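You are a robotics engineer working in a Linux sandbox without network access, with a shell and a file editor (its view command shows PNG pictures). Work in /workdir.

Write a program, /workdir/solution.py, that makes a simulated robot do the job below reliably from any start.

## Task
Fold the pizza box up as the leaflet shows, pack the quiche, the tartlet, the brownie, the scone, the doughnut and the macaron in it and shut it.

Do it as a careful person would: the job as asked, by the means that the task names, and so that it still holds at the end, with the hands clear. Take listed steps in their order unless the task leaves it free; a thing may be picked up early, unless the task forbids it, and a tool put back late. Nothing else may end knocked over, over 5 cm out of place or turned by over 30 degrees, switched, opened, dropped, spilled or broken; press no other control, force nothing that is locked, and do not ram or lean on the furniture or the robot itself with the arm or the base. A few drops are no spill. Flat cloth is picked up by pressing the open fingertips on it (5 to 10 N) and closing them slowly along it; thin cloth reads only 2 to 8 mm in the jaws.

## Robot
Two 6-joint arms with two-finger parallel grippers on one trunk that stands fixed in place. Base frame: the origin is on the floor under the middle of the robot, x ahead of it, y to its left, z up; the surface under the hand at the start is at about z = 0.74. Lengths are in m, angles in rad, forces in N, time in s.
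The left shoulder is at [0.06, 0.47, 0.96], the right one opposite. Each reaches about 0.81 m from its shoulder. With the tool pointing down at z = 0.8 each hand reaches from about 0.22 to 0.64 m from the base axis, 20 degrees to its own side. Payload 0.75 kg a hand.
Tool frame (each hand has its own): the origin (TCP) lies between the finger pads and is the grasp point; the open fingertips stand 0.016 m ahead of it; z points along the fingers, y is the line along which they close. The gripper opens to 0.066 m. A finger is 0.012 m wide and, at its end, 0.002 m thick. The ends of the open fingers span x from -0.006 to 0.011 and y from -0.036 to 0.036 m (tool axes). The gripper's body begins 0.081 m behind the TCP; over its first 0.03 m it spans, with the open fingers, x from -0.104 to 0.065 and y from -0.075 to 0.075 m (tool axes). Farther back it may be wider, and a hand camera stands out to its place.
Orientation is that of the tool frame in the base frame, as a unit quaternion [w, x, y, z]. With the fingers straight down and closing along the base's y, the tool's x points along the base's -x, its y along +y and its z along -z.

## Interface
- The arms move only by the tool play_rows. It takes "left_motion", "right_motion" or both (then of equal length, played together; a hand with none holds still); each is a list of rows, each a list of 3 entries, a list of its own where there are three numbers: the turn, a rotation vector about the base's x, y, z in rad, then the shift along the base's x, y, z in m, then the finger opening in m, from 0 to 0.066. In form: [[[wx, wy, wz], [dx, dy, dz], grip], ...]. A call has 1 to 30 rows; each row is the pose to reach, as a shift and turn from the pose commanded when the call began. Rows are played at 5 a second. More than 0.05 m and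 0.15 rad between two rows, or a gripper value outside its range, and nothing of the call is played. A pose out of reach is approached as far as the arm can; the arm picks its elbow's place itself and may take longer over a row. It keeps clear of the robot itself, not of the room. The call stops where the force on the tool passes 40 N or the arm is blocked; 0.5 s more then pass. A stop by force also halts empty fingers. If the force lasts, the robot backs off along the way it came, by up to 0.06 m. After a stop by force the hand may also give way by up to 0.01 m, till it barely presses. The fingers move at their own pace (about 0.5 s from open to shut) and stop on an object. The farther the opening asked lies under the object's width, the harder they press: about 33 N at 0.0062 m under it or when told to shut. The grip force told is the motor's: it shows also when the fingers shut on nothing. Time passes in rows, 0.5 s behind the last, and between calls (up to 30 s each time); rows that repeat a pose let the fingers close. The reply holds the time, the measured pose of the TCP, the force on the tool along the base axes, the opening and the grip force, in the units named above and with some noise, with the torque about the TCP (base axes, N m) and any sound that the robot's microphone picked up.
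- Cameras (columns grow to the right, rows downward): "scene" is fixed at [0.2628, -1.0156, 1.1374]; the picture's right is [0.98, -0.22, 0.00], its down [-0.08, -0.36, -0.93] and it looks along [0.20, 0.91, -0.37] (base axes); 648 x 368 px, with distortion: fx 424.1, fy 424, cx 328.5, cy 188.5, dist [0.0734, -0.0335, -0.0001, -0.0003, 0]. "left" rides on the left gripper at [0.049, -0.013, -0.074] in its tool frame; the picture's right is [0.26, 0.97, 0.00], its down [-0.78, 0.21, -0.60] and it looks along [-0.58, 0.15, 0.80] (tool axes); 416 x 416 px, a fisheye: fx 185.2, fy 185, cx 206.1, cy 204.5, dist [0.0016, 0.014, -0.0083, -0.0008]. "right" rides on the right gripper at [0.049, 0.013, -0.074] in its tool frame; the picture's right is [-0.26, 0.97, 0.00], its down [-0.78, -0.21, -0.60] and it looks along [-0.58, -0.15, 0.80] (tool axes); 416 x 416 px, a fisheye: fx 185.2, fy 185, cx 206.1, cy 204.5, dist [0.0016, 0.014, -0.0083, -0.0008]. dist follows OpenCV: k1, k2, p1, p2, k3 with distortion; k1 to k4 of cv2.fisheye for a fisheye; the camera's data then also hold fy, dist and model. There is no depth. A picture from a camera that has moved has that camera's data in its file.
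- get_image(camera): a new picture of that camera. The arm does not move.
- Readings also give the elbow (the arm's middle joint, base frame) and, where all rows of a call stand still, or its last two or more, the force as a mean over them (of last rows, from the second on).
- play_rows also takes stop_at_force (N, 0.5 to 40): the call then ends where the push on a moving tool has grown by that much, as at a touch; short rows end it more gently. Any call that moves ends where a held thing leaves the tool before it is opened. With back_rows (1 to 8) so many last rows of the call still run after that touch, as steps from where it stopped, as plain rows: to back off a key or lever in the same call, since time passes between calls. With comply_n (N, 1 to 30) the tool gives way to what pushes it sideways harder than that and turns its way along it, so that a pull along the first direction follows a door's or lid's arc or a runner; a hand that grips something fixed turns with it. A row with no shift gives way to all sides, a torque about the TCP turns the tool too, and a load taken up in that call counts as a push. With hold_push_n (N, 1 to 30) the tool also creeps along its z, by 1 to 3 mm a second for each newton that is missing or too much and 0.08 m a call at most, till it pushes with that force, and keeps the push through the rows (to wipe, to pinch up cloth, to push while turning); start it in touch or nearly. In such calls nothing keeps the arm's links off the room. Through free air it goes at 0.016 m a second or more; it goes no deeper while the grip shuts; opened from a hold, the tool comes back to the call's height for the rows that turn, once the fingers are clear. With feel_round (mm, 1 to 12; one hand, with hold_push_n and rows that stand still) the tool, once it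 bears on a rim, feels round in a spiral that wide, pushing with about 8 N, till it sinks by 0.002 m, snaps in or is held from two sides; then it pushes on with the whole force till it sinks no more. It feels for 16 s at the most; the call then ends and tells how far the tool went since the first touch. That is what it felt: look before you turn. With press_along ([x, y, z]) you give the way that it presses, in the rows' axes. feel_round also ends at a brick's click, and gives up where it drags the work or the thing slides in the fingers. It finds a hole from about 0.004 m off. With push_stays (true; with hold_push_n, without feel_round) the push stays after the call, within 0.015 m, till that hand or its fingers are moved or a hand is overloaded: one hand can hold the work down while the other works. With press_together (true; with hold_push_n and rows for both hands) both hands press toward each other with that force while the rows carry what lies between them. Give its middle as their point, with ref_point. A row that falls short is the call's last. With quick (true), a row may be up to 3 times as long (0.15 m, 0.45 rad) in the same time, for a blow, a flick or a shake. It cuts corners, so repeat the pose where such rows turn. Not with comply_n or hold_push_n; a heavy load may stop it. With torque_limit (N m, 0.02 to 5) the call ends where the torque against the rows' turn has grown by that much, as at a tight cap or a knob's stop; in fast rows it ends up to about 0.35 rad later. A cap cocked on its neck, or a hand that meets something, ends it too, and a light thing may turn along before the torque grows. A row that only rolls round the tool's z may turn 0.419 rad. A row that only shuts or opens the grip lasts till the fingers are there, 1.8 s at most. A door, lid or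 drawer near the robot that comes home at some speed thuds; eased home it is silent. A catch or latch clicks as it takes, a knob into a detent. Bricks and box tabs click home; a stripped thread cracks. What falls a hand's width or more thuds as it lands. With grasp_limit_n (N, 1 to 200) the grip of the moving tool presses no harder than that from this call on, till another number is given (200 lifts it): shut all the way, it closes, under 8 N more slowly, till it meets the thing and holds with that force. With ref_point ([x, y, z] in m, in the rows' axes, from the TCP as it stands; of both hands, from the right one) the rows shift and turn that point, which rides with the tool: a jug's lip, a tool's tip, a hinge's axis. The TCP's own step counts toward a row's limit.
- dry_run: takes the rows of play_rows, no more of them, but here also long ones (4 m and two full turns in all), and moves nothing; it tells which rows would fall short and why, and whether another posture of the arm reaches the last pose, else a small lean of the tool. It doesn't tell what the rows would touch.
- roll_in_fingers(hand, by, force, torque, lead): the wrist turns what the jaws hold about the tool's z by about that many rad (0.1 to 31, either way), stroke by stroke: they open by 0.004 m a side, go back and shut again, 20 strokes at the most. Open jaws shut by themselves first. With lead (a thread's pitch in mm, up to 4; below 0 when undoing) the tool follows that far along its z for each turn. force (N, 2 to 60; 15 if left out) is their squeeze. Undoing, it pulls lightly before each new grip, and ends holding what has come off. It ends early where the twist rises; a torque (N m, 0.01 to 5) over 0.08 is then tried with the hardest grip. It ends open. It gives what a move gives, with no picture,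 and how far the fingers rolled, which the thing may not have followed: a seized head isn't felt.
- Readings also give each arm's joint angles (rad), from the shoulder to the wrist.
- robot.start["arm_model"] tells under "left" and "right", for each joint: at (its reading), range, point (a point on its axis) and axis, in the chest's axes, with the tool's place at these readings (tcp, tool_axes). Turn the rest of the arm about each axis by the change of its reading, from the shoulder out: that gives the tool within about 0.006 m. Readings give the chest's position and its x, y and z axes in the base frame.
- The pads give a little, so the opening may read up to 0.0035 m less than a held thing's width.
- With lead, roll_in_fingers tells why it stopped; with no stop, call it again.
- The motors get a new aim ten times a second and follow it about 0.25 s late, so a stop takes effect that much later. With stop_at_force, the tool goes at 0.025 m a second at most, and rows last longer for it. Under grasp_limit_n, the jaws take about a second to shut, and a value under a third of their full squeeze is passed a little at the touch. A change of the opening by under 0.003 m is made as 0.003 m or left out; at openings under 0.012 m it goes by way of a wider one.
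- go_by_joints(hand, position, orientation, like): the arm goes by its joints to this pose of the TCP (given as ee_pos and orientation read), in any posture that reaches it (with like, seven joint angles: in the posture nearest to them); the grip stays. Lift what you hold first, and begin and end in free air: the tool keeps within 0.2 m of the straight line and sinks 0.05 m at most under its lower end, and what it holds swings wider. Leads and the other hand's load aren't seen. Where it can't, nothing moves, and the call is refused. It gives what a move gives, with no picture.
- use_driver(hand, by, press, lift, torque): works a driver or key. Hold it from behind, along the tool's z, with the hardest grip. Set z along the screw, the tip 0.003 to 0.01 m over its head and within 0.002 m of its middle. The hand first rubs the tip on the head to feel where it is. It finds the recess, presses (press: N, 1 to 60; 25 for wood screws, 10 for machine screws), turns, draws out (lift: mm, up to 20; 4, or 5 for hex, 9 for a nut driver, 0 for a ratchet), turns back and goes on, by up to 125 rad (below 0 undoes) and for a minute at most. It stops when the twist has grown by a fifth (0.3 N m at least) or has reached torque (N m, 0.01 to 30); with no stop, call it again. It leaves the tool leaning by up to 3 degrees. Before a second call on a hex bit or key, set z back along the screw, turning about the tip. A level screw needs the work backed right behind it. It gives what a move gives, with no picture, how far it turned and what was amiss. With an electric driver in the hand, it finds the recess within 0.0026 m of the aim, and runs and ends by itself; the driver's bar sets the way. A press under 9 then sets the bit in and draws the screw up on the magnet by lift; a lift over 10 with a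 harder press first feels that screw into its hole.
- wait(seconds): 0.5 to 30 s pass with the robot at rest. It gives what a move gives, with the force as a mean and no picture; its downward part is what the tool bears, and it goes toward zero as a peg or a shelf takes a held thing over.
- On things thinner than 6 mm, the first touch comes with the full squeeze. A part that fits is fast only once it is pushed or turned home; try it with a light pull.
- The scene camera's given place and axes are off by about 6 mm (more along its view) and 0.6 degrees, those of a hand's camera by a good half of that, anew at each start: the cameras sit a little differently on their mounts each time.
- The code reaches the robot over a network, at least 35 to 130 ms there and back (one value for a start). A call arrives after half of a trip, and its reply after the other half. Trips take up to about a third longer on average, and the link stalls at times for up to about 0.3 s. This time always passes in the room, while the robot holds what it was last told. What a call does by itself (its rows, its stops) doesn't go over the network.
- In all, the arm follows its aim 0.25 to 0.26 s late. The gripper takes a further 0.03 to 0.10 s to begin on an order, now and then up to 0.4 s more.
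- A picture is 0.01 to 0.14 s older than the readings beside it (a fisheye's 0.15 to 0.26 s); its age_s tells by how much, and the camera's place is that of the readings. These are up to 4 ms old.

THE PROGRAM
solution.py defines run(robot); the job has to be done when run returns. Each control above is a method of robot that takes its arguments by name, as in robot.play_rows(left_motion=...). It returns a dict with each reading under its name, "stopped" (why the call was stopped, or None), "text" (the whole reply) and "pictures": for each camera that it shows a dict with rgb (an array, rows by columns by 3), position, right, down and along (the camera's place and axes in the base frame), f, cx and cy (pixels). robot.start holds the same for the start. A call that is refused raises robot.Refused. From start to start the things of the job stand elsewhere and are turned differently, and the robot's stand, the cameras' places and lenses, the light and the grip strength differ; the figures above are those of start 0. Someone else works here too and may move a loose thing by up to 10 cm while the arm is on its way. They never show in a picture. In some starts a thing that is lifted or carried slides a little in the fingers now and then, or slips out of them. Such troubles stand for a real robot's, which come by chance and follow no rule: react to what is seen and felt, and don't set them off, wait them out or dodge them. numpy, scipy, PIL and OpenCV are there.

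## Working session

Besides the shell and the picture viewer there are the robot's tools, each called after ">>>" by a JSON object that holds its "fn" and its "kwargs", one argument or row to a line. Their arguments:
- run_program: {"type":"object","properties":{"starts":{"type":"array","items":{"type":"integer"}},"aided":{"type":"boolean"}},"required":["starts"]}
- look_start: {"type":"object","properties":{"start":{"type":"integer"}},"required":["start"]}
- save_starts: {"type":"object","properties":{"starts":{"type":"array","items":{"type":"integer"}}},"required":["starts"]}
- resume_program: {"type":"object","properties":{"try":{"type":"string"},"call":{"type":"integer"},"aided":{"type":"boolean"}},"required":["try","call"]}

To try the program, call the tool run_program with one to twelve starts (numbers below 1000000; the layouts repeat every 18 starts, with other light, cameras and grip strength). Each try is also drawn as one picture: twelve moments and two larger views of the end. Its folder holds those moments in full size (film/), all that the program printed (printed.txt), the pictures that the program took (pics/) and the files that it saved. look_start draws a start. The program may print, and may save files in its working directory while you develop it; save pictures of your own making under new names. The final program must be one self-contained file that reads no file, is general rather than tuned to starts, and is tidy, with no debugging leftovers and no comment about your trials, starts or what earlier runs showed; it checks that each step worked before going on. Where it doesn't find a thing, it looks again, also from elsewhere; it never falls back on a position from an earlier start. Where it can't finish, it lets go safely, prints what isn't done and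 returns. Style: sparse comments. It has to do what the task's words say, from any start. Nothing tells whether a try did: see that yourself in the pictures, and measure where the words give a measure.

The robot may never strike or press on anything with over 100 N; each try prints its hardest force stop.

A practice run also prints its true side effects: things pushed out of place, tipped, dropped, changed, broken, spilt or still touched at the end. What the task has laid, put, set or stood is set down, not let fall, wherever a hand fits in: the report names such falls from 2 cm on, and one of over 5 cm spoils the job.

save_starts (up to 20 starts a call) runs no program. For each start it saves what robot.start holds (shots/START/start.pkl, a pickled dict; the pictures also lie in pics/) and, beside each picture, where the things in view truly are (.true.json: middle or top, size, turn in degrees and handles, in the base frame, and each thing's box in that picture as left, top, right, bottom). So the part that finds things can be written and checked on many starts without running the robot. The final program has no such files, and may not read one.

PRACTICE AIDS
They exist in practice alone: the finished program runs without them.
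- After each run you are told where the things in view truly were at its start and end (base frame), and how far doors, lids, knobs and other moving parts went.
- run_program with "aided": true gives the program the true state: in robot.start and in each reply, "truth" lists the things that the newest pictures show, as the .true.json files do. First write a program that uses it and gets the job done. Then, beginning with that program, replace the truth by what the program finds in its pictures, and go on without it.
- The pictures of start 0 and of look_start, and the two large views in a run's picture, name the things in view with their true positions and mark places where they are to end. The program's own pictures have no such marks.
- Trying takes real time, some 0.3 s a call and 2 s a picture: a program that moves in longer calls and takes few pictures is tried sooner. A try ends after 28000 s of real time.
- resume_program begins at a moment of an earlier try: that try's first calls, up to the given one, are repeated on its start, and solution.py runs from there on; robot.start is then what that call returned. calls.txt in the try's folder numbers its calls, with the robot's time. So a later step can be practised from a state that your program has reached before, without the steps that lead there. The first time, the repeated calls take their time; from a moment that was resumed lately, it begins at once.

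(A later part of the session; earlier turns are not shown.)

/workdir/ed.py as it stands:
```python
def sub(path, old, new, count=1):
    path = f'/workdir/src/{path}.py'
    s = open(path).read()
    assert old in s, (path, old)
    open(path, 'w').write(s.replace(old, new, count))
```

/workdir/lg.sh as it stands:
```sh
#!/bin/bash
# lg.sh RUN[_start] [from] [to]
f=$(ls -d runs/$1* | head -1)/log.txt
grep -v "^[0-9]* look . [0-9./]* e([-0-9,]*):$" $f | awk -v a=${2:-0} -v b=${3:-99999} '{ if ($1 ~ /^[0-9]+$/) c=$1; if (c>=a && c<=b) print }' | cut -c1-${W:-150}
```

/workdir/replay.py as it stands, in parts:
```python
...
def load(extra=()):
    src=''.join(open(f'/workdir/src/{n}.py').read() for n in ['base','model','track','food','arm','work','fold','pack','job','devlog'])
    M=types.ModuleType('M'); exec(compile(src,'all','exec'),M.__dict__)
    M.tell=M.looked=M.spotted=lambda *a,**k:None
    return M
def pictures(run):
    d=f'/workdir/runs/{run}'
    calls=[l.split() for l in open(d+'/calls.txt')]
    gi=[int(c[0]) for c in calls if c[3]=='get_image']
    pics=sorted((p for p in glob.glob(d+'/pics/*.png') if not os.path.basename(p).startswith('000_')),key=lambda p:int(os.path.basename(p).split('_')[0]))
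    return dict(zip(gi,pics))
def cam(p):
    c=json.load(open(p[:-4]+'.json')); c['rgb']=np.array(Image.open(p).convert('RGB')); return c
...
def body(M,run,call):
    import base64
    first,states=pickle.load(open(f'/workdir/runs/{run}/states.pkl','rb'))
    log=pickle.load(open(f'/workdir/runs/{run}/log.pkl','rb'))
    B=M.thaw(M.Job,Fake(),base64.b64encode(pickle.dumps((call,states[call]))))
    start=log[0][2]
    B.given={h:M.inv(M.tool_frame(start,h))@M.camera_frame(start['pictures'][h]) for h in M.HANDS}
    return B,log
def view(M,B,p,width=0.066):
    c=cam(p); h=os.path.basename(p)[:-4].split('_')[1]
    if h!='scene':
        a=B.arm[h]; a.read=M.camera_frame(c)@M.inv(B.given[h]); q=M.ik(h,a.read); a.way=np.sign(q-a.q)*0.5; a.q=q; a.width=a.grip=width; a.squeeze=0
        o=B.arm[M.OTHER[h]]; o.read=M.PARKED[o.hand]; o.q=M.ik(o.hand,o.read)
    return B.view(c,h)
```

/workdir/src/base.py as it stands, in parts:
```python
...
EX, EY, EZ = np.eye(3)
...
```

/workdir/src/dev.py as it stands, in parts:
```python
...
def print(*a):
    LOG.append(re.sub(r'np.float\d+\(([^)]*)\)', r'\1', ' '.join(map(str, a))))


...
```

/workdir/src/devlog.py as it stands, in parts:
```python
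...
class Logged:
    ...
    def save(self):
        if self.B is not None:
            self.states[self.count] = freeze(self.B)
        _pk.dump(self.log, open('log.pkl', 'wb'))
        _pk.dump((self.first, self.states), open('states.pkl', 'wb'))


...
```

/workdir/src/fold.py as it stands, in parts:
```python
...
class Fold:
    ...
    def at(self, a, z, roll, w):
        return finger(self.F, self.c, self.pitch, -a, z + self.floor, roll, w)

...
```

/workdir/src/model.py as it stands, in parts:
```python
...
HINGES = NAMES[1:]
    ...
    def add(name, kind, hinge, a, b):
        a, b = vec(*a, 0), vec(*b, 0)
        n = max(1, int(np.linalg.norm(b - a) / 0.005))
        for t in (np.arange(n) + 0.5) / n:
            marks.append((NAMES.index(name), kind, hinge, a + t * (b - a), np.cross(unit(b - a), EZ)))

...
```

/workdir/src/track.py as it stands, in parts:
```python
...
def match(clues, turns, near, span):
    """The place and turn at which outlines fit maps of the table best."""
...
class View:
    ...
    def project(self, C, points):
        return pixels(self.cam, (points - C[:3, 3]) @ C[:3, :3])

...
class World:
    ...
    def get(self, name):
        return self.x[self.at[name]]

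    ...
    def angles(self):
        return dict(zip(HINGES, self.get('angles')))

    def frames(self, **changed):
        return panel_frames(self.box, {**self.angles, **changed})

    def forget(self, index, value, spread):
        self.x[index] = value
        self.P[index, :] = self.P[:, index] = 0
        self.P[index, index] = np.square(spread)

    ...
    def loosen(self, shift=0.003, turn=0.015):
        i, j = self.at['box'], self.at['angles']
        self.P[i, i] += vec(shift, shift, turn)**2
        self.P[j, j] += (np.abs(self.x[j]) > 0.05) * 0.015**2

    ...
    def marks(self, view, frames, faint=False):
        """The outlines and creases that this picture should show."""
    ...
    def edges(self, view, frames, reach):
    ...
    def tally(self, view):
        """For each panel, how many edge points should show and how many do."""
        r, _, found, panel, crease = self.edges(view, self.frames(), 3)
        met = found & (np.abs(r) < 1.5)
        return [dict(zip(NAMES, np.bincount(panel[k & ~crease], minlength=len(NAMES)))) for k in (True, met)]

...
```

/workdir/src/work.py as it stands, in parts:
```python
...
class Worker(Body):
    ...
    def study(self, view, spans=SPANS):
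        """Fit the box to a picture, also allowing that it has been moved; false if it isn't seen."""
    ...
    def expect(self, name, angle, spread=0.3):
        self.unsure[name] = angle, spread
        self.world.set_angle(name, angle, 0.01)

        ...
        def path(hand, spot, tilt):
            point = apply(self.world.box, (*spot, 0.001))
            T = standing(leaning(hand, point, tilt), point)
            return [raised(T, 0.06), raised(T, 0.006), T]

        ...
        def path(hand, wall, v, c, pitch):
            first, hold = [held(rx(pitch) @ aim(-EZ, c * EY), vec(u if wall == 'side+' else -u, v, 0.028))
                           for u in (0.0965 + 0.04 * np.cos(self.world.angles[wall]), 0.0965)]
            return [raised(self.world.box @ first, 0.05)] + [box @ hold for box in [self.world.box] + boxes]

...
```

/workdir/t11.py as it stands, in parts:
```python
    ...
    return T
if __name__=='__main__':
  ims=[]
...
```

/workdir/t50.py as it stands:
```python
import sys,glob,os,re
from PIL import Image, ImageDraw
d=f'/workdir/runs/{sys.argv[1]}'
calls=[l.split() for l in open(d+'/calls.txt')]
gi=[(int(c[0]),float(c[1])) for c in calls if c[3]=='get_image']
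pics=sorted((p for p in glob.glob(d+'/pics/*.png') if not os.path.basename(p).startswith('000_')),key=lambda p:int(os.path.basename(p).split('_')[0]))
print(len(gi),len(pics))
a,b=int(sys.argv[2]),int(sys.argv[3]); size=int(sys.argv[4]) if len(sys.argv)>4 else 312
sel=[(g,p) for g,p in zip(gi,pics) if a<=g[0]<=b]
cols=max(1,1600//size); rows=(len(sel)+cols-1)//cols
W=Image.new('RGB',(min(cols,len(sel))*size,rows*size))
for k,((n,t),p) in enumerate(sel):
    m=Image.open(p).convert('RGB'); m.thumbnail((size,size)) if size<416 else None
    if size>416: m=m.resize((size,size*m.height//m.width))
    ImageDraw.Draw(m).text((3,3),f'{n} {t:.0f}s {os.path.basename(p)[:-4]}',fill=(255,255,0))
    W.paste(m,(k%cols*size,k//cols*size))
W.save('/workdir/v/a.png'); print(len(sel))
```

View /workdir/v/a.png

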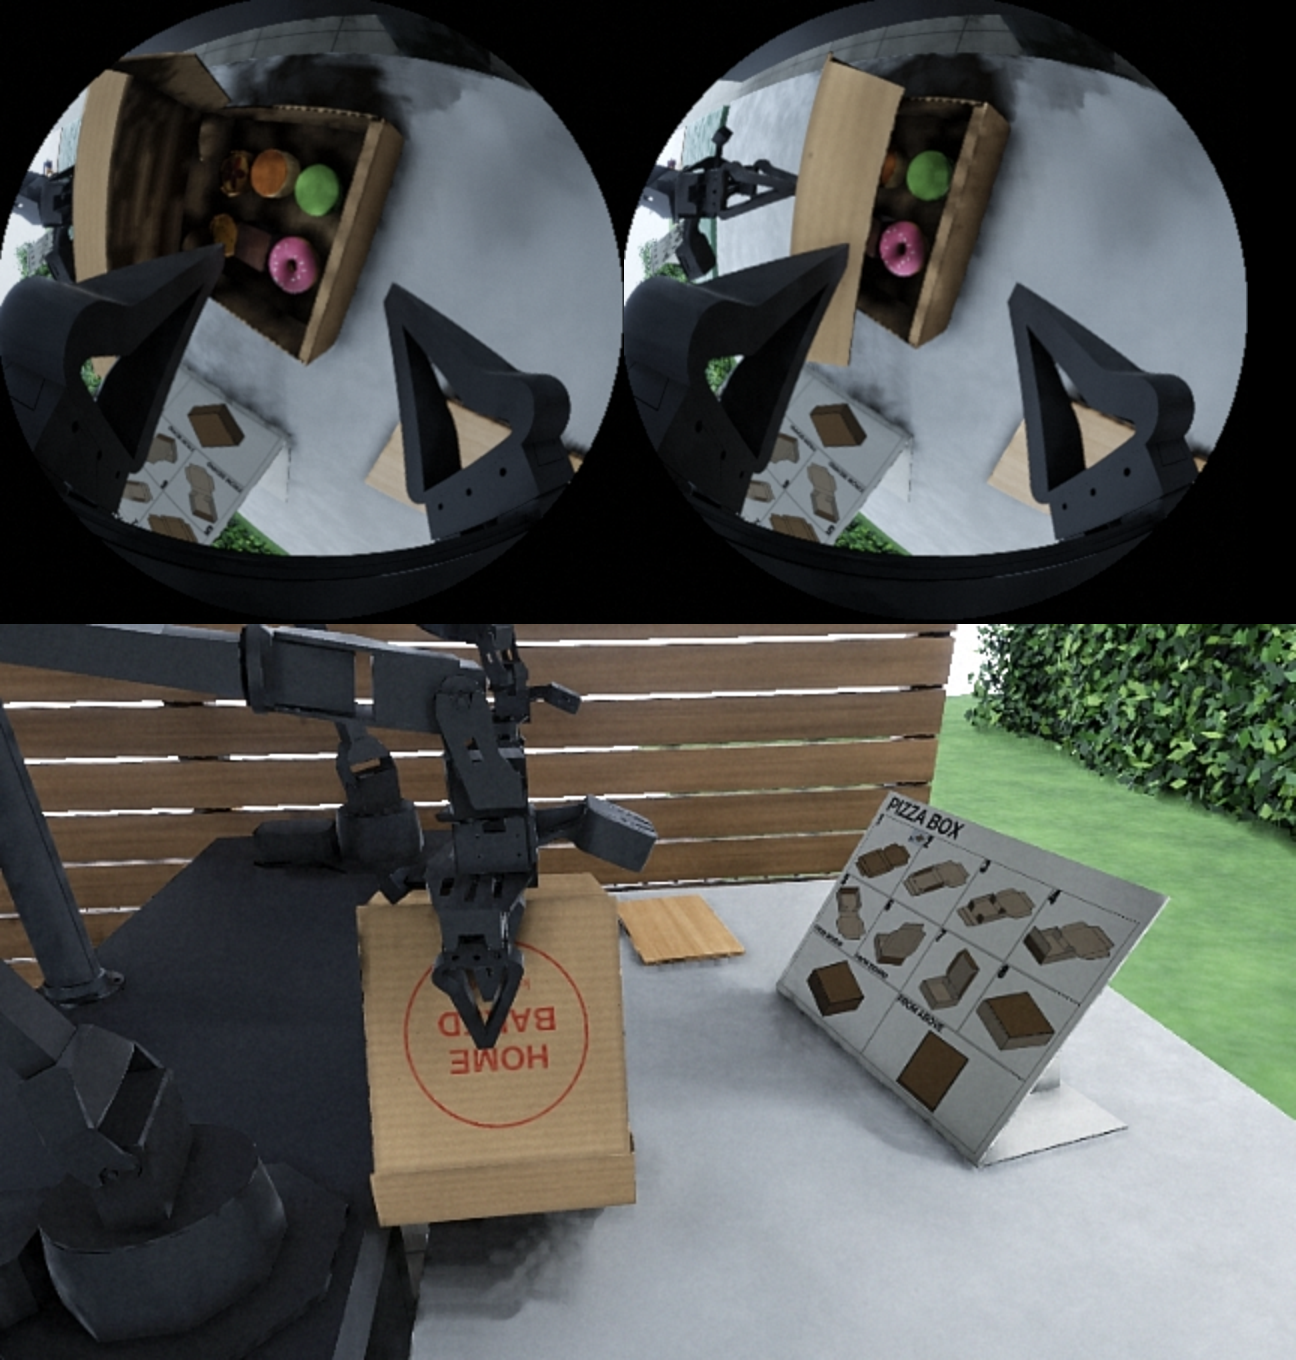

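```bash
cd /workdir && W=130 ./lg.sh 126_start100 440 600 | grep "==\|look" | cut -c1-130; python3 t50.py 125_start100 520 660 260
```

```text
441 look r 0.83/178 e(-2,-1,0) [fe-~82 !] [be-~83 !] [top~84 !] [inner~100 !]:
446 look r 0.88/188 e(-4,-2,-1) [fe-~80 !] [be-~82 !] [top~84 !] [inner~100 !]:
449 look r 0.87/59 e(-4,-2,-1) [be+~97 !] [be-~82 !]:
461 look r 0.93/127 e(-5,-2,-1) [be+~97 !] [be-~81 !] [w-~21 lead 2 !]: w-=27
464 look r 0.78/150 e(-4,-2,-0) [be+~97 !] [be-~81 !] [w-~30 lead -1]:
464 == folding the wing-:
467 look r 0.88/59 e(-6,-2,-1) [be+~97 !] [be-~81 !]:
478 look r 0.91/83 e(-4,-1,-1) [be+~97 !] [be-~81 !] [w-~80 lead 30]: w-=78 box(426,-128,741,0,t0)
478 == folding the wing-:
481 look r 0.86/102 e(-3,-2,-1) [be+~97 !] [be-~81 !]:
492 look r 0.86/113 e(-4,-0,-1) [be+~97 !] [be-~80 !] [w-~100 lead 6]: w-=99
492 == folding the wing+:
495 look r 0.82/115 e(-2,-1,-1) [fe+~84 !] [fe-~81 !] [be-~79 !] [inner~100 !]:
500 look r 0.82/164 e(-2,-2,-1) [fe+~84 !] [fe-~80 !] [be-~77 !] [inner~100 !]:
503 look r 0.61/168 e(-4,-1,-1) [be+~97 !] [be-~77 !]:
514 look r 0.75/143 e(-6,-2,-0) [be+~96 !] [be-~77 !] [w+~29 lead 0]: w+=27
517 look r 0.94/126 e(-6,-3,-0) [be+~96 !] [be-~77 !] [w+~30 lead 1]:
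520 look r 0.70/260 e(-6,-1,0) [be+~97 !] [be-~77 !] [w+~27 lead 2]:
520 == folding the wing+:
523 look r 0.60/180 e(-6,-3,0) [be+~97 !] [be-~77 !]:
532 look r 0.77/167 e(-5,-4,-0) [be+~96 !] [be-~77 !] [w+~60 lead 18]: w+=62 box(408,-82,741,-27,t0)
532 == folding the wing+:
535 look r 0.73/131 e(-4,-3,-1) [be+~96 !] [be-~77 !]:
546 look r 0.83/231 e(-3,-2,-0) [be+~96 !] [be-~77 !] [w+~92 lead 21]: w+=92
546 == folding the back wall:
549 look r 0.89/172 e(-4,-3,-0) [fe+~78 !] [fe-~77 !] [be-~75 !] [inner~101 !]:
554 look r 0.89/188 e(-3,-1,-0) [fe+~79 !] [fe-~79 !] [be-~74 !] [inner~101 !]:
559 look l 0.84/306 e(-4,0,0) [fe+~82 !] [fe-~81 !] [inner~100 !]:
565 look r 0.50/201 e(-5,-5,0) [fe+~82 !] [fe-~81 !] [inner~100 !]:
571 look r 0.87/148 e(-7,-1,-0) [fe+~82 !] [fe-~81 !] [inner~100 !] [back~9 lead 44] [lid~1 lead 50]: lid=-2 flap=57
576 == packing the quiche: back=12
584 look l 0.77/112 e(-4,-3,-1) [fe+~82 !] [be+~95 !] [be-~80 !] [inner~100 !]:
588 look l 0.93/120 e(-6,-2,-1) [fe+~82 !] [inner~100 !]:
588 == packing the tartlet:
598 look l 0.86/72 e(-5,-3,-1) [fe-~81 !] [inner~100 !]:
161 161
27
```

View /workdir/v/a.png

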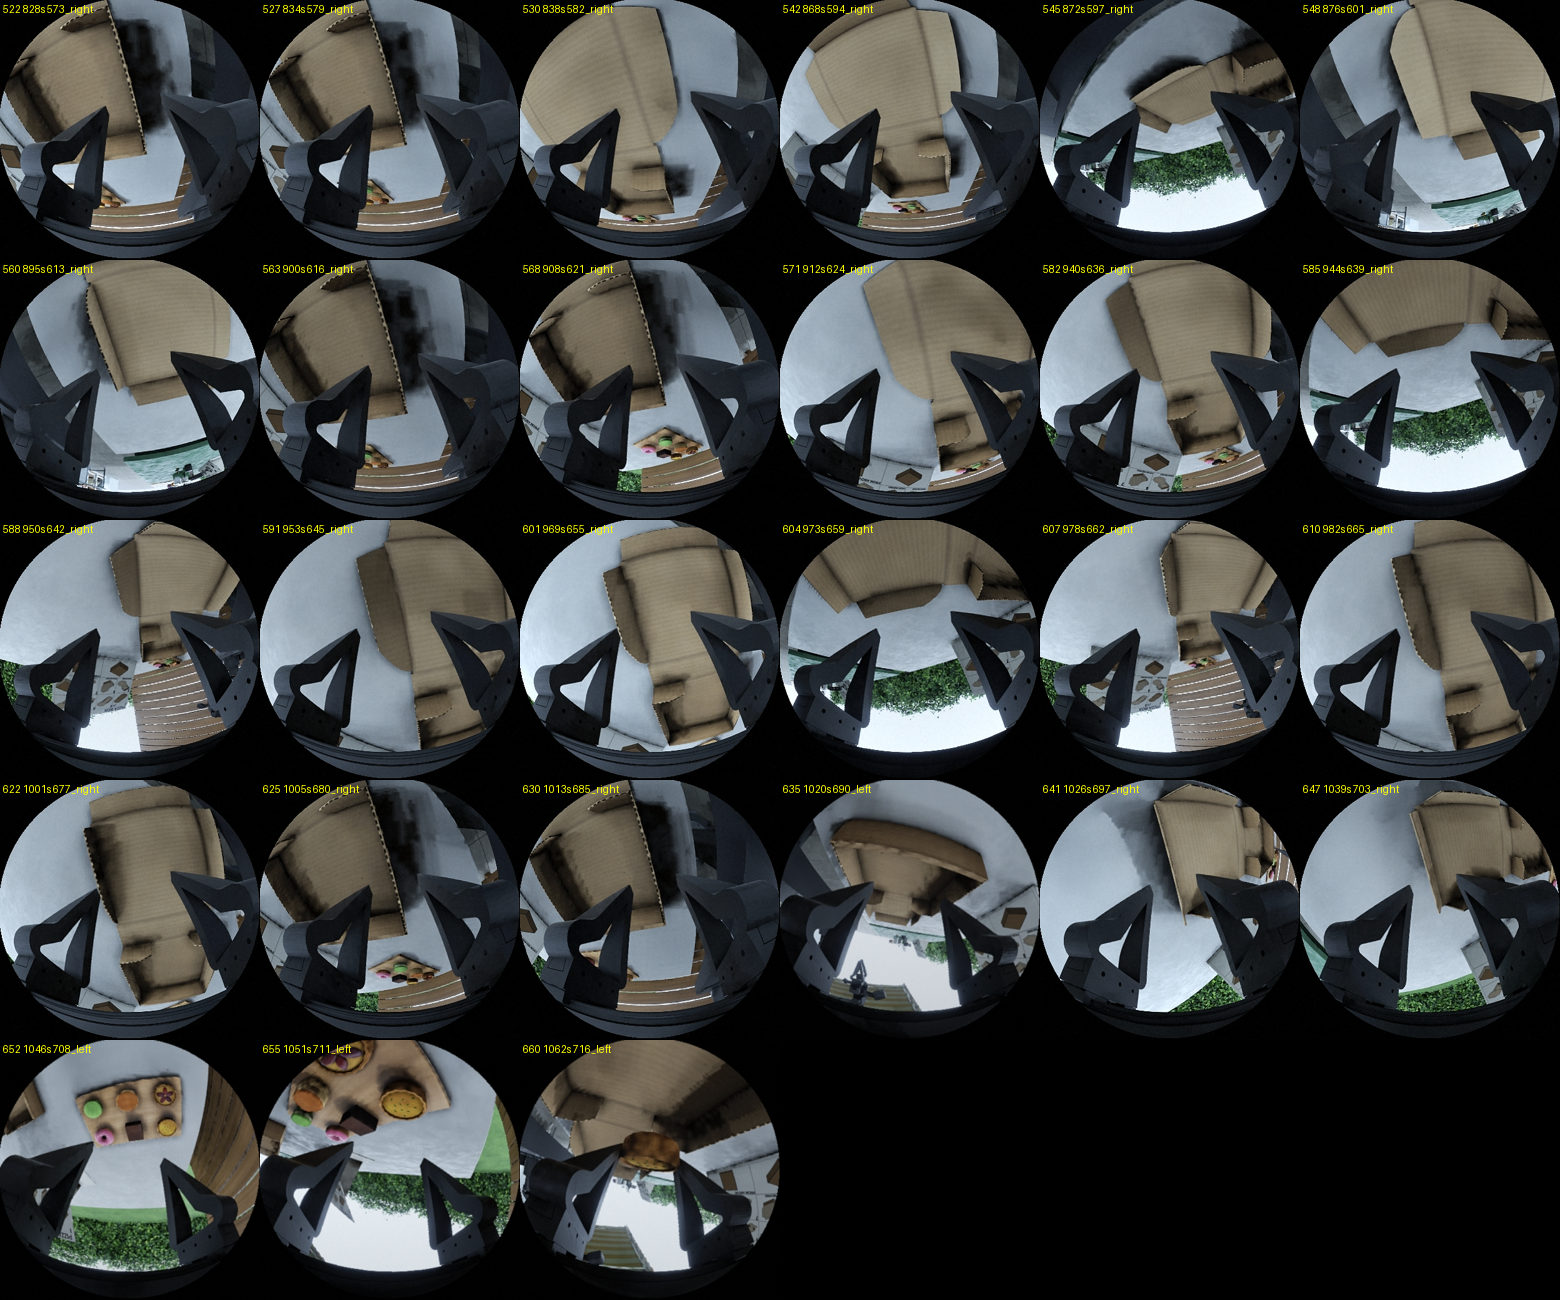

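```bash
cd /workdir && cat t42.py; for r in 121 124 126; do python3 t42.py $r wing | grep -v "c/" | cut -c1-170; done
```

```text
# one line per stroke
import sys,glob,re
for d in sorted(glob.glob(f'/workdir/runs/{sys.argv[1]}*')):
    print('##',d.split('/')[-1]); cur=None; ang={}; box=None; out=[]
    def flush():
        if cur and cur[2] and (len(sys.argv)<3 or re.search(sys.argv[2],cur[1]+('F' if any(k.startswith('c') for k in cur[2]) else 'N'))): print(cur[0],cur[1],' '.join(cur[2]))
    for l in open(d+'/log.txt'):
        m=re.match(r'(\d+) == folding the (\S+?):',l)
        if m or ' == ' in l:
            flush(); cur=(m[1],m[2],[]) if m else None
        for k,v in re.findall(r'(?<![\[\w])(s[+-]|w[+-]|flap)=(-?\d+)',l): ang[k]=int(v)
        b=re.search(r'box\((-?\d+),(-?\d+)',l); mv=''
        if b:
            nb=(int(b[1]),int(b[2]))
            if box: mv='>%d'%round(((nb[0]-box[0])**2+(nb[1]-box[1])**2)**.5)
            box=nb
        if not cur: continue
        key={'side-':'s-','side+':'s+','wing-':'w-','wing+':'w+','flap':'flap'}.get(cur[1])
        if not key: continue
        m=re.match(r'\d+ (bend|catch) (\S+).*\(w(\d+)\) a(-?\d+):.* w(\d+) g(\d+)',l)
        if m: cur[2].append(('c' if m[1]=='catch' else f'{m[2]}:{ang.get(key)}')+f'/d{int(m[3])-int(m[5])}a{m[4]}{mv}')
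        if re.match(r'\d+ look',l) and cur[2] and not cur[2][-1].startswith('='): cur[2].append(f'={ang.get(key)}')
    flush()
## 121_start23
461 wing- 60:57/d0a23 92:95/d5a23 123:121/d3a19 155:152/d4a18 =83
475 wing- 116:90/d-2a45 147:143/d1a42 178:172/d-2a41 =95
536 wing+ 66:76/d7a26 98:110/d9a27 129:134/d4a26 159:156/d1a26 =89
## 121_start24
491 wing- 62:56/d0a24>3 93:86/d-1a23 125:125/d4a23 156:154/d2a23 =85
535 wing+ 58:60/d5a20 89:89/d6a18 108:115/d9a19 =62
547 wing+ 93:95/d1a42 125:122/d-1a42 156:158/d4a42 172:170/d2a41 =92
## 121_start26
547 wing- 55:58/d0a23 87:94/d4a23 103:112/d9a19 =56
560 wing- 89:90/d1a38 121:122/d0a37 152:154/d4a35 170:167/d1a33 =91
632 wing+ 55:54/d2a19 87:85/d3a20 103:113/d10a21>3 =60
645 wing+ 92:89/d2a40 123:113/d0a40 155:154/d3a40 171:168/d3a38 =92
## 121_start27
515 wing- 64:60/d-2a27 96:102/d6a24 127:129/d4a21 159:154/d1a21 =86
578 wing+ 68:75/d9a24 99:103/d7a24 131:127/d3a24 160:150/d-1a26 =85
591 wing+ 116:90/d2a42 148:140/d2a41 178:172/d-1a39 =96
## 121_start32
537 wing- 59:57/d6a17 91:92/d7a16 122:119/d4a16 154:148/d4a16 157:145/d2a16 =83
552 wing- 116:90/d1a42 147:142/d2a42 178:172/d-1a38 =95
596 wing+ 59:59/d3a22 90:100/d10a21 122:129/d10a22 153:152/d3a21>4 157:152/d2a22 =86
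## 121_start53
533 wing- 61:58/d2a21 93:94/d4a21 124:123/d3a20 156:158/d4a20 =82
547 wing- 115:84/d0a41 146:141/d2a41 178:172/d-2a39 =94
587 wing+ 57:58/d2a22 89:94/d5a23 108:118/d9a23 =62
601 wing+ 94:90/d2a38 125:115/d0a39 157:156/d3a40 173:170/d3a38 =93
## 124_start21
560 wing- 59:58/d5a20 91:92/d8a18 122:114/d9a14 154:131/d4a15 157:131/d3a16>3 =74
575 wing- 107:95/d-1a44 139:133/d1a41 170:169/d3a39 178:172/d2a37 =97
629 wing+ 58:62/d8a18 89:96/d11a18 108:113/d9a19 =60
647 wing+ 90:84/d2a35 121:110/d1a35 153:147/d3a34 170:163/d1a34 =88
## 124_start22
494 wing- 60:56/d7a16 91:90/d8a15 123:120/d5a16 154:140/d1a16 =78
507 wing- 111:94/d0a40>3 142:141/d1a40 174:172/d3a36 178:172/d1a35 =98
551 wing+ 57:57/d7a17 88:88/d7a17 106:109/d8a19>4 =59
565 wing+ 89:82/d2a35 120:109/d1a35 152:150/d3a36 169:165/d3a36 =89
## 124_start25
469 wing- 61:59/d4a21 92:86/d1a22 124:122/d3a20>3 155:156/d5a20 =86
514 wing+ 58:57/d6a18 90:90/d7a19 108:111/d8a21 =60
527 wing+ 90:85/d1a37 122:113/d0a37 153:152/d3a37 170:167/d2a36 =90
## 124_start28
489 wing- 63:61/d5a19 95:91/d4a19 126:125/d4a20 158:152/d3a20 =84
533 wing+ 58:58/d6a19 90:92/d9a17 108:111/d8a19 =59
545 wing+ 89:91/d3a38 120:115/d0a37 152:149/d3a35 169:166/d3a34 =89
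## 124_start50
552 wing- 59:57/d6a18 91:90/d7a16 122:119/d4a16 154:146/d3a16 157:146/d2a16 =82
566 wing- 115:89/d0a43 146:142/d1a43 178:172/d-1a39 =94
607 wing+ 57:58/d3a22 88:98/d9a22 106:115/d8a24 =61
619 wing+ 91:88/d2a39 123:114/d0a39 154:152/d3a38 171:166/d2a38 =91
## 124_start71
541 wing- 59:56/d3a21 90:93/d5a21 122:128/d9a18 153:151/d3a18 157:151/d2a18 =85
583 wing+ 57:59/d2a23 88:99/d8a24 106:118/d10a23 =62
601 wing+ 92:91/d1a41 124:118/d3a37 155:152/d3a37 172:167/d2a37 =90
## 126_start100
464 wing- 60:56/d5a19 92:84/d5a17 123:117/d4a17 155:144/d3a17 =78
478 wing- 111:84/d1a42 143:134/d0a43 174:172/d2a40 178:172/d0a39 =99
520 wing+ 58:58/d5a19 89:86/d4a18 108:114/d9a20>4 =62
532 wing+ 92:90/d1a40 123:119/d0a40 155:154/d2a39 171:169/d3a37 =92
## 126_start104
514 wing- 64:58/d3a22 96:90/d2a21 127:124/d4a21 158:155/d3a21 =85
568 wing+ 62:63/d6a19 94:98/d9a20 125:124/d4a23 157:153/d4a22 =80
582 wing+ 111:92/d0a46 142:137/d0a46 174:172/d3a44 178:172/d0a44 =86
```

```bash
cd /workdir && cat > t52.py <<'E'
from replay import *
M=load()
B,log=body(M,'126_start100',464)
P=pictures('125_start100')
W=B.world
exp={542:('wing-',0.42),560:('wing-',1.2),582:('wing+',.42),601:('wing+',1),622:('wing+',1.5)}
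for n,p in P.items():
    if not 545<=n<=660: continue
    v=view(M,B,p,0.04 if n in(563,568,625,630,641,647) else 0.066)
    if n in exp: B.expect(*exp[n])
    W.loosen(0.01,0.04)
    if n in (568,630): W.forget(W.at['box'],(0.405,-0.09,-0.5) if n==568 else (0.365,-0.055,0),(.02,.02,.1))
    ok=B.study(v)
    sh,met=W.tally(v)
    i=W.at['angles'][M.HINGES.index('wing-')]
    print(n,ok,np.round(W.get('box')*[1e3,1e3,57.3]),{k:round(np.degrees(a)) for k,a in W.angles.items() if 'wing' in k},'sd',round(np.degrees(W.P[i,i]**.5),1),[(k,int(met[k]),int(sh[k])) for k in M.NAMES if 'wing' in k and sh[k]])
E
python3 t52.py
```

```text
545 True [ 416. -131.    0.] {'wing+': 0, 'wing-': 30} sd 0.8 [('wing+', 32, 32), ('wing-', 43, 44)]
548 True [ 415. -130.    0.] {'wing+': 0, 'wing-': 29} sd 1.2 [('wing-', 43, 43)]
560 True [ 417. -130.   -0.] {'wing+': 0, 'wing-': 84} sd 0.7 [('wing+', 15, 15), ('wing-', 41, 42)]
563 True [ 419. -131.    0.] {'wing+': 0, 'wing-': 84} sd 1.4 []
568 True [414. -90. -29.] {'wing+': 0, 'wing-': 84} sd 1.8 []
571 True [413. -90. -29.] {'wing+': 0, 'wing-': 84} sd 2.2 [('wing+', 39, 40)]
582 True [413. -91. -29.] {'wing+': 30, 'wing-': 81} sd 1.7 [('wing+', 38, 38), ('wing-', 11, 13)]
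585 True [411. -90. -29.] {'wing+': 29, 'wing-': 81} sd 2.1 [('wing+', 44, 44)]
588 True [411. -90. -29.] {'wing+': 27, 'wing-': 82} sd 1.8 [('wing+', 43, 43), ('wing-', 25, 25)]
591 True [416. -87. -29.] {'wing+': 27, 'wing-': 83} sd 2.2 [('wing+', 44, 44)]
601 True [405. -85. -28.] {'wing+': 60, 'wing-': 83} sd 1.4 [('wing+', 37, 38), ('wing-', 14, 15)]
604 True [404. -85. -28.] {'wing+': 53, 'wing-': 83} sd 1.8 [('wing+', 43, 44)]
607 True [403. -84. -28.] {'wing+': 58, 'wing-': 84} sd 1.6 [('wing+', 40, 40), ('wing-', 26, 26)]
610 True [404. -86. -28.] {'wing+': 59, 'wing-': 84} sd 2.0 [('wing+', 42, 42)]
622 True [403. -83. -27.] {'wing+': 92, 'wing-': 84} sd 1.1 [('wing+', 33, 35), ('wing-', 19, 20)]
625 True [405. -84. -27.] {'wing+': 92, 'wing-': 84} sd 1.7 []
630 True [369. -58.  -0.] {'wing+': 92, 'wing-': 84} sd 2.1 []
635 True [368. -56.   0.] {'wing+': 90, 'wing-': 83} sd 2.2 [('wing+', 27, 37), ('wing-', 6, 6)]
641 True [369. -61.   0.] {'wing+': 90, 'wing-': 85} sd 1.6 [('wing+', 3, 6), ('wing-', 8, 8)]
  doubts {'wing+': (90, 104)}
647 True [374. -40.  -2.] {'wing+': 104, 'wing-': 78} sd 1.1 [('wing+', 1, 12), ('wing-', 17, 22)]
652 True [367. -53.   1.] {'wing+': 104, 'wing-': 78} sd 1.6 []
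  doubts {'flap': (66, 66)}
655 True [369. -44.  -0.] {'wing+': 103, 'wing-': 78} sd 2.0 [('wing+', 0, 4)]
  doubts {'wing+': (100, 115)}
660 True [369. -51.  -1.] {'wing+': 115, 'wing-': 76} sd 2.0 [('wing+', 13, 33), ('wing-', 9, 19)]
```

```bash
cd /workdir && cat > t53.py <<'E'
import glob,re,ast,sys
SH={'side-':'s-','side+':'s+','wing-':'w-','wing+':'w+','front ear-':'fe-','front ear+':'fe+','back ear-':'be-','back ear+':'be+'}
n=0
for f in sorted(glob.glob('/workdir/runs/1[0-9][0-9]_*/log.txt')):
    if int(f.split('/')[3][:3])<int(sys.argv[1]): continue
    ang={}; pend=None; step=''
    for l in open(f):
        for k,v in re.findall(r'(?<![\[\w])([a-z]+[+-]?)=(-?\d+)',l): ang[k]=int(v)
        m=re.match(r'\d+ == (.*?):',l)
        if m: step=m[1]
        if 'doubts' in l: pend=ast.literal_eval(l.split('doubts')[1].strip()); continue
        if pend and ' look ' in l:
            n+=1
            ch={k:(a,b,ang.get(SH.get(k,k),0)) for k,(a,b) in pend.items() if abs(a-b)>5 or abs(b-ang.get(SH.get(k,k),0))>12}
            if ch: print(f.split('/')[3],l.split()[0],step,ch)
            pend=None
print(n)
E
python3 t53.py 105; du -sh runs; df -h . | tail -1
```

```text
110_start4 199 folding the back ear- {'side-': (76, 92, 81)}
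110_start4 280 folding the back ear+ {'side-': (91, 80, 82)}
113_start18 623 folding the back wall {'side+': (89, 109, 88)}
113_start18 633 folding the back wall {'side+': (105, 93, 88)}
113_start20 221 folding the side+ {'side-': (91, 74, 82)}
113_start35 682 folding the wing+ {'side-': (88, 64, 89)}
113_start35 759 folding the wing+ {'side-': (63, 63, 89)}
121_start26 181 folding the side+ {'side-': (87, 67, 81)}
124_start21 198 folding the side+ {'side-': (91, 60, 82)}
124_start21 212 folding the back ear- {'side-': (56, 56, 82)}
124_start21 220 folding the back ear- {'side-': (56, 56, 82)}
124_start21 228 folding the back ear- {'side-': (55, 55, 82)}
124_start21 245 folding the back ear- {'side-': (60, 78, 82)}
126_start100 226 folding the back ear+ {'side-': (82, 98, 81)}
135
8.9G	runs
/dev/vda        252G   11G   71G  13% /
```

```bash
cd /workdir && cat > ov.py <<'E'
from replay import *
import cv2
def overlay(M,B,v,z=2):
    W=B.world
    im=cv2.resize(np.ascontiguousarray(v.cam['rgb']),None,fx=z,fy=z,interpolation=cv2.INTER_CUBIC)
    C,(panel,points,uv,n,grad,t,crease,_)=W.marks(v,W.frames())
    r,H,found,panel,crease=W.edges(v,W.frames(),3)
    for p,ok,c in zip(uv,found&(abs(r)<1.5),crease):
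        cv2.circle(im,(int((p[0]+.5)*z),int((p[1]+.5)*z)),2,(0,0,255) if c else (0,255,0) if ok else (255,0,0),-1)
    return im
def at(M,run,call):
    """state before picture `call`, and its view"""
    B,log=body(M,run,call-1)
    n,kw,r,_=log[call]
    return B,B.view(r['pictures'][kw['camera']],kw['camera']),r
if __name__=='__main__':
    M=load(); ims=[]
    for a in sys.argv[1:]:
        run,call=a.split('@')
        B,v,r=at(M,run,int(call))
        keep=B.world.doubtful; B.world.doubtful=lambda v:set()
        B.world.loosen(.01,.04); B.study(v)
        print(a,{k:round(np.degrees(x)) for k,x in B.world.angles.items() if abs(x)>.05})
        ims.append(overlay(M,B,v))
    Image.fromarray(np.hstack(ims)).save('v/a.png')
E
python3 ov.py 124_start21@198 113_start35@682; W=140 ./lg.sh 124_start21 100 200 | grep "look\|doubt" | cut -c1-100
```

```text
124_start21@198 {'side+': 78, 'side-': 91}
113_start35@682 {'front': 90, 'top': 92, 'inner': 100, 'flap': 61, 'side+': 88, 'front ear+': 81, 'back ear+': 92, 'side-': 88, 'front ear-': 83, 'back ear-': 67, 'wing-': 95}
106 look r 0.95/157 e(10,4,-0) [s-~81 lead 38]: s-=82 fe-=-1 be-=-0 box(421,-221,741,-3,t0)
129 look r 0.93/107 e(10,-0,1) [s+~30 lead 1]: s+=27
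132 look r 0.96/170 e(9,1,0) [s+~25 lead 1]:
135 look r 0.94/134 e(8,3,0) [s+~19 lead 0 !]:
139 look r 0.85/83 e(8,3,0) [s+~21 !]:
147 look r 0.91/115 e(5,2,-0) [s+~42 lead 5]: s+=47 box(379,-218,741,1,t0)
165 look r 0.31/124 0.83/117 e(7,1,1) [s+~74 lead 56]: s+=75 box(355,-220,741,2,t0)
187 look r 0.34/118 0.90/107 e(7,-1,0) [s+~79 lead 55]: s+=80 box(332,-218,741,3,t0)
  doubts {'side-': (83, 87)}
190 look r 0.55/152 0.56/152 0.16/148 e(6,3,-0) [s-~87 !]:
195 look r 0.90/186 e(-1,1,-1) [s+~75 !] [s-~91 !]:
  doubts {'side-': (91, 60)}
198 look r 0.76/115 e(6,2,-0) [s-~60 !]:
```

View /workdir/v/a.png

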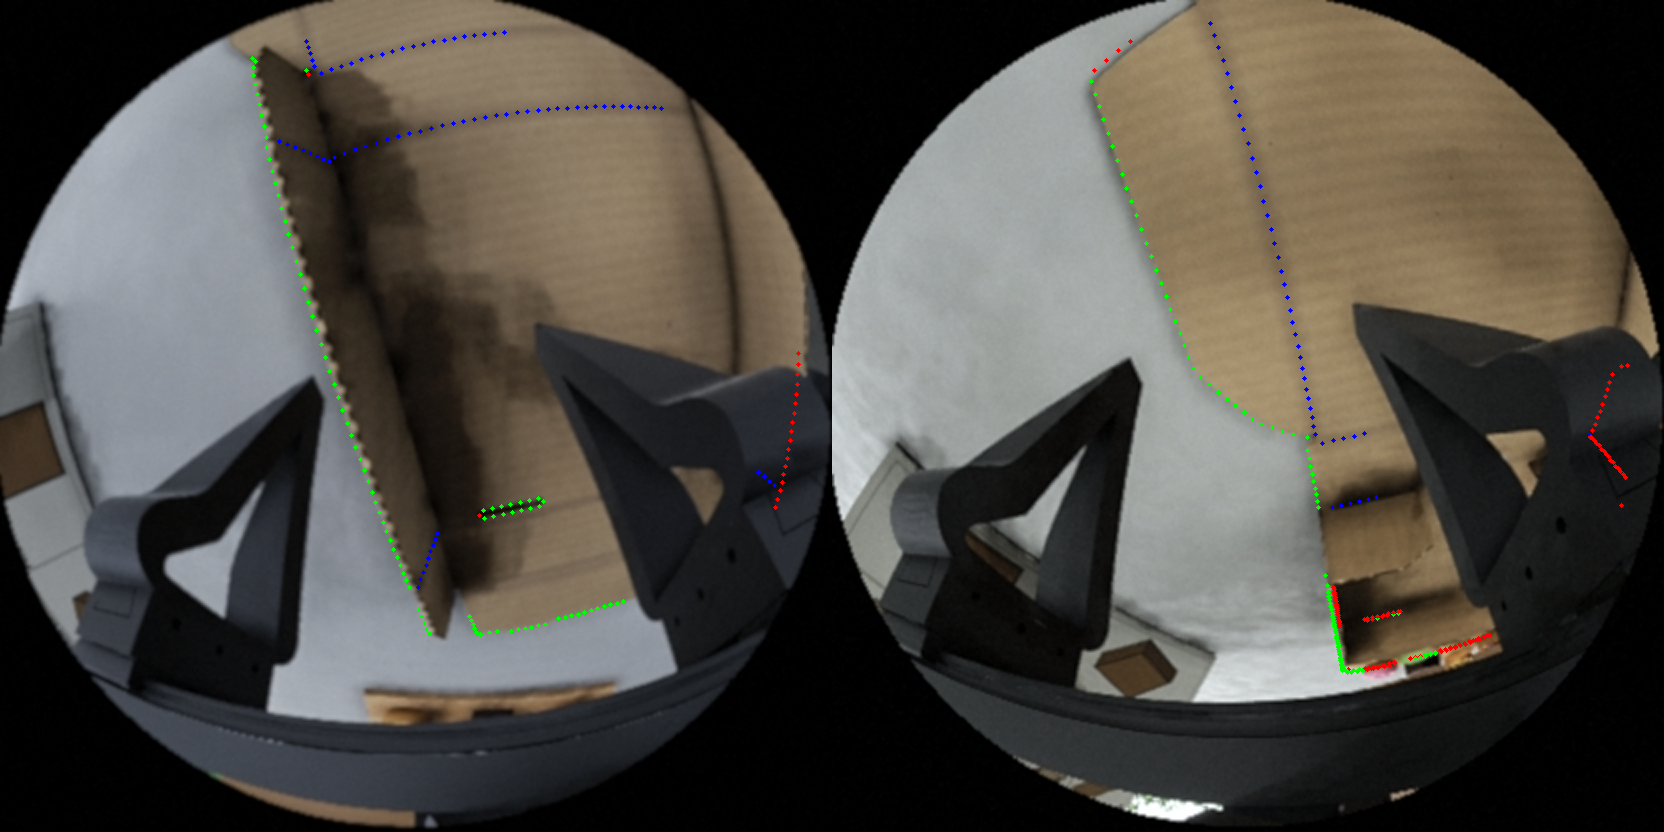

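```bash
cd /workdir && cat > t54.py <<'E'
from ov import *
M=load(); ims=[]
sel=[]
for run in sys.argv[1:]:
    B,log=body(M,run,400)
    got=set()
    for k,(n,kw,r,_) in enumerate(log):
        if n=='get_image' and kw['camera']!='scene' and k>100:
            h=kw['camera']; w=log[k-1][2][h+'_grip_width']; key=h,min((0,.04,.066),key=lambda x:abs(x-w))
            if key not in got and r['pictures'][h]['rgb'][150:290].mean()>70: got.add(key); sel.append((key,run,k))
for key,run,k in sorted(sel):
    B,v,r=at(M,run,k)
    im=(255*(v.cam['rgb']/255.)**.7).astype(np.uint8)
    e=cv2.morphologyEx(v.robot,cv2.MORPH_GRADIENT,np.ones((2,2)))>0
    im[e]=(255,0,0); ims.append(im[100:380])
while len(ims)%4: ims.append(ims[0]*0)
Image.fromarray(np.vstack([np.hstack(ims[i:i+4]) for i in range(0,len(ims),4)])).save('v/a.png')
E
python3 t54.py 124_start21 126_start104
```

```text
(no output)
```

View /workdir/v/a.png

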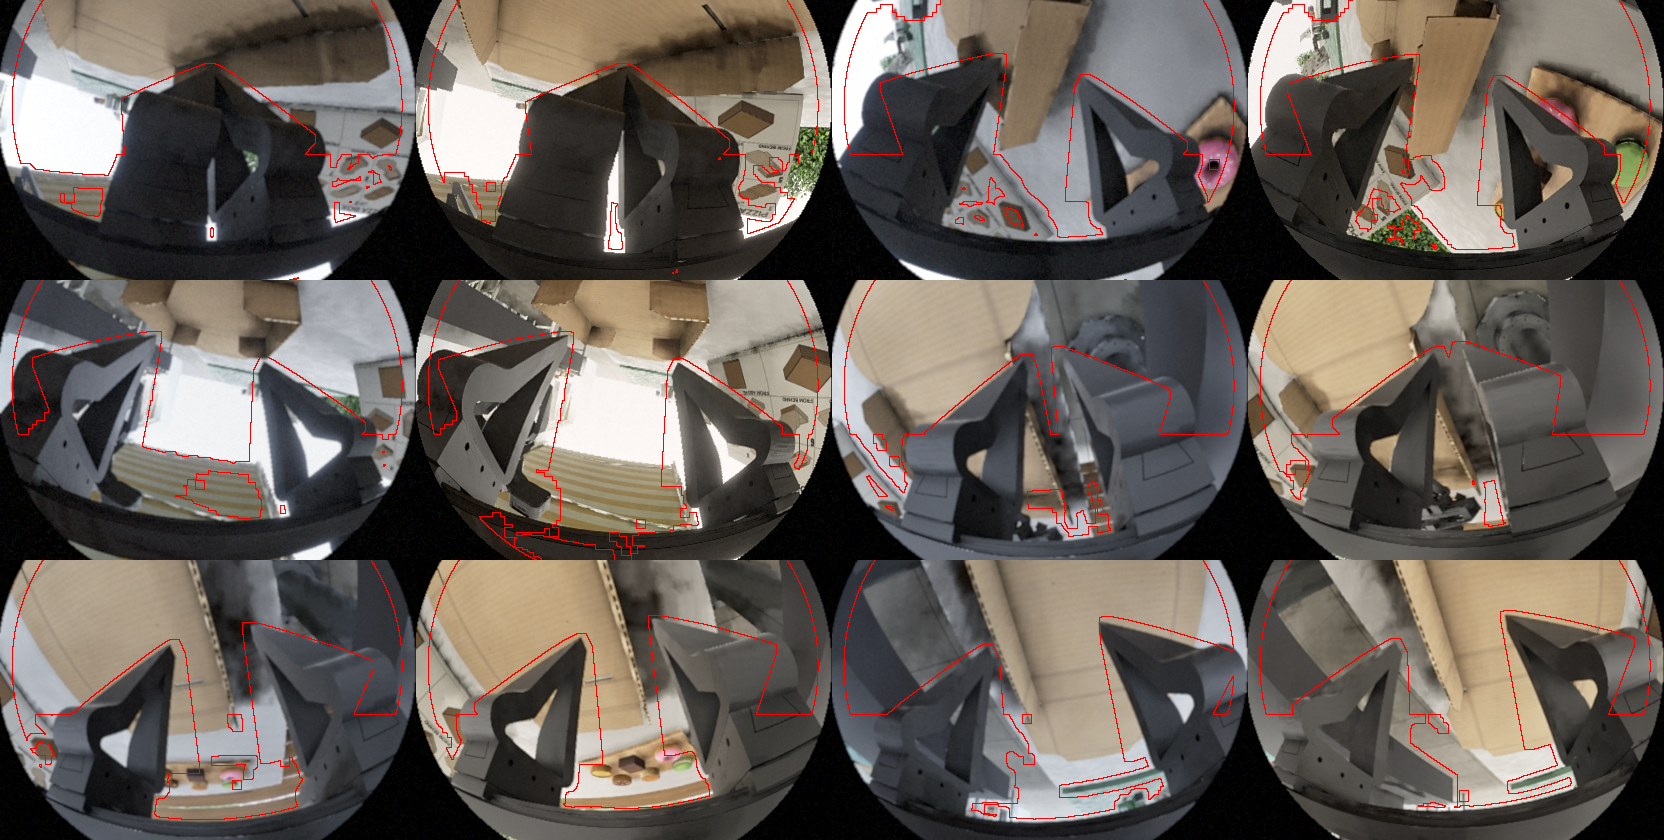

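```bash
cd /workdir && cat > /tmp/e2.py <<'E'
import sys
sys.path.insert(0,'/workdir')
from ed import sub
sub('track',"""            for s in (-1, 1):
                points = [(x0 + dx * t, s * (width / 2 + dy), .016 - t) for t in np.linspace(0, .06, 7)
                          for x0, dx in ((.0083, .2), (-.0015, -.35)) for dy in (-.09 * t * (dx < 0), .002 + .45 * t)]
                cv2.fillConvexPoly(self.robot, cv2.convexHull(self.project(mount, np.array(points)).round().astype(np.int32)), 1)
""","""            blade = [(x0 + dx * t, dy, .016 - t) for t in np.linspace(0, .06, 7)
                     for x0, dx in ((.0083, .2), (-.0015, -.35)) for dy in (-.09 * t * (dx < 0), .002 + .45 * t)]
            knuckle = list(product((.02, -.02), (.015, .034), (-.046, -.07)))
            for s, part in product((-1, 1), (blade, knuckle)):
                points = (part + width / 2 * EY) * (1, s, 1)
                cv2.fillConvexPoly(self.robot, cv2.convexHull(self.project(mount, points).round().astype(np.int32)), 1)
""")
E
python3 /tmp/e2.py; python3 t54.py 124_start21 126_start104
```

```text
(no output)
```

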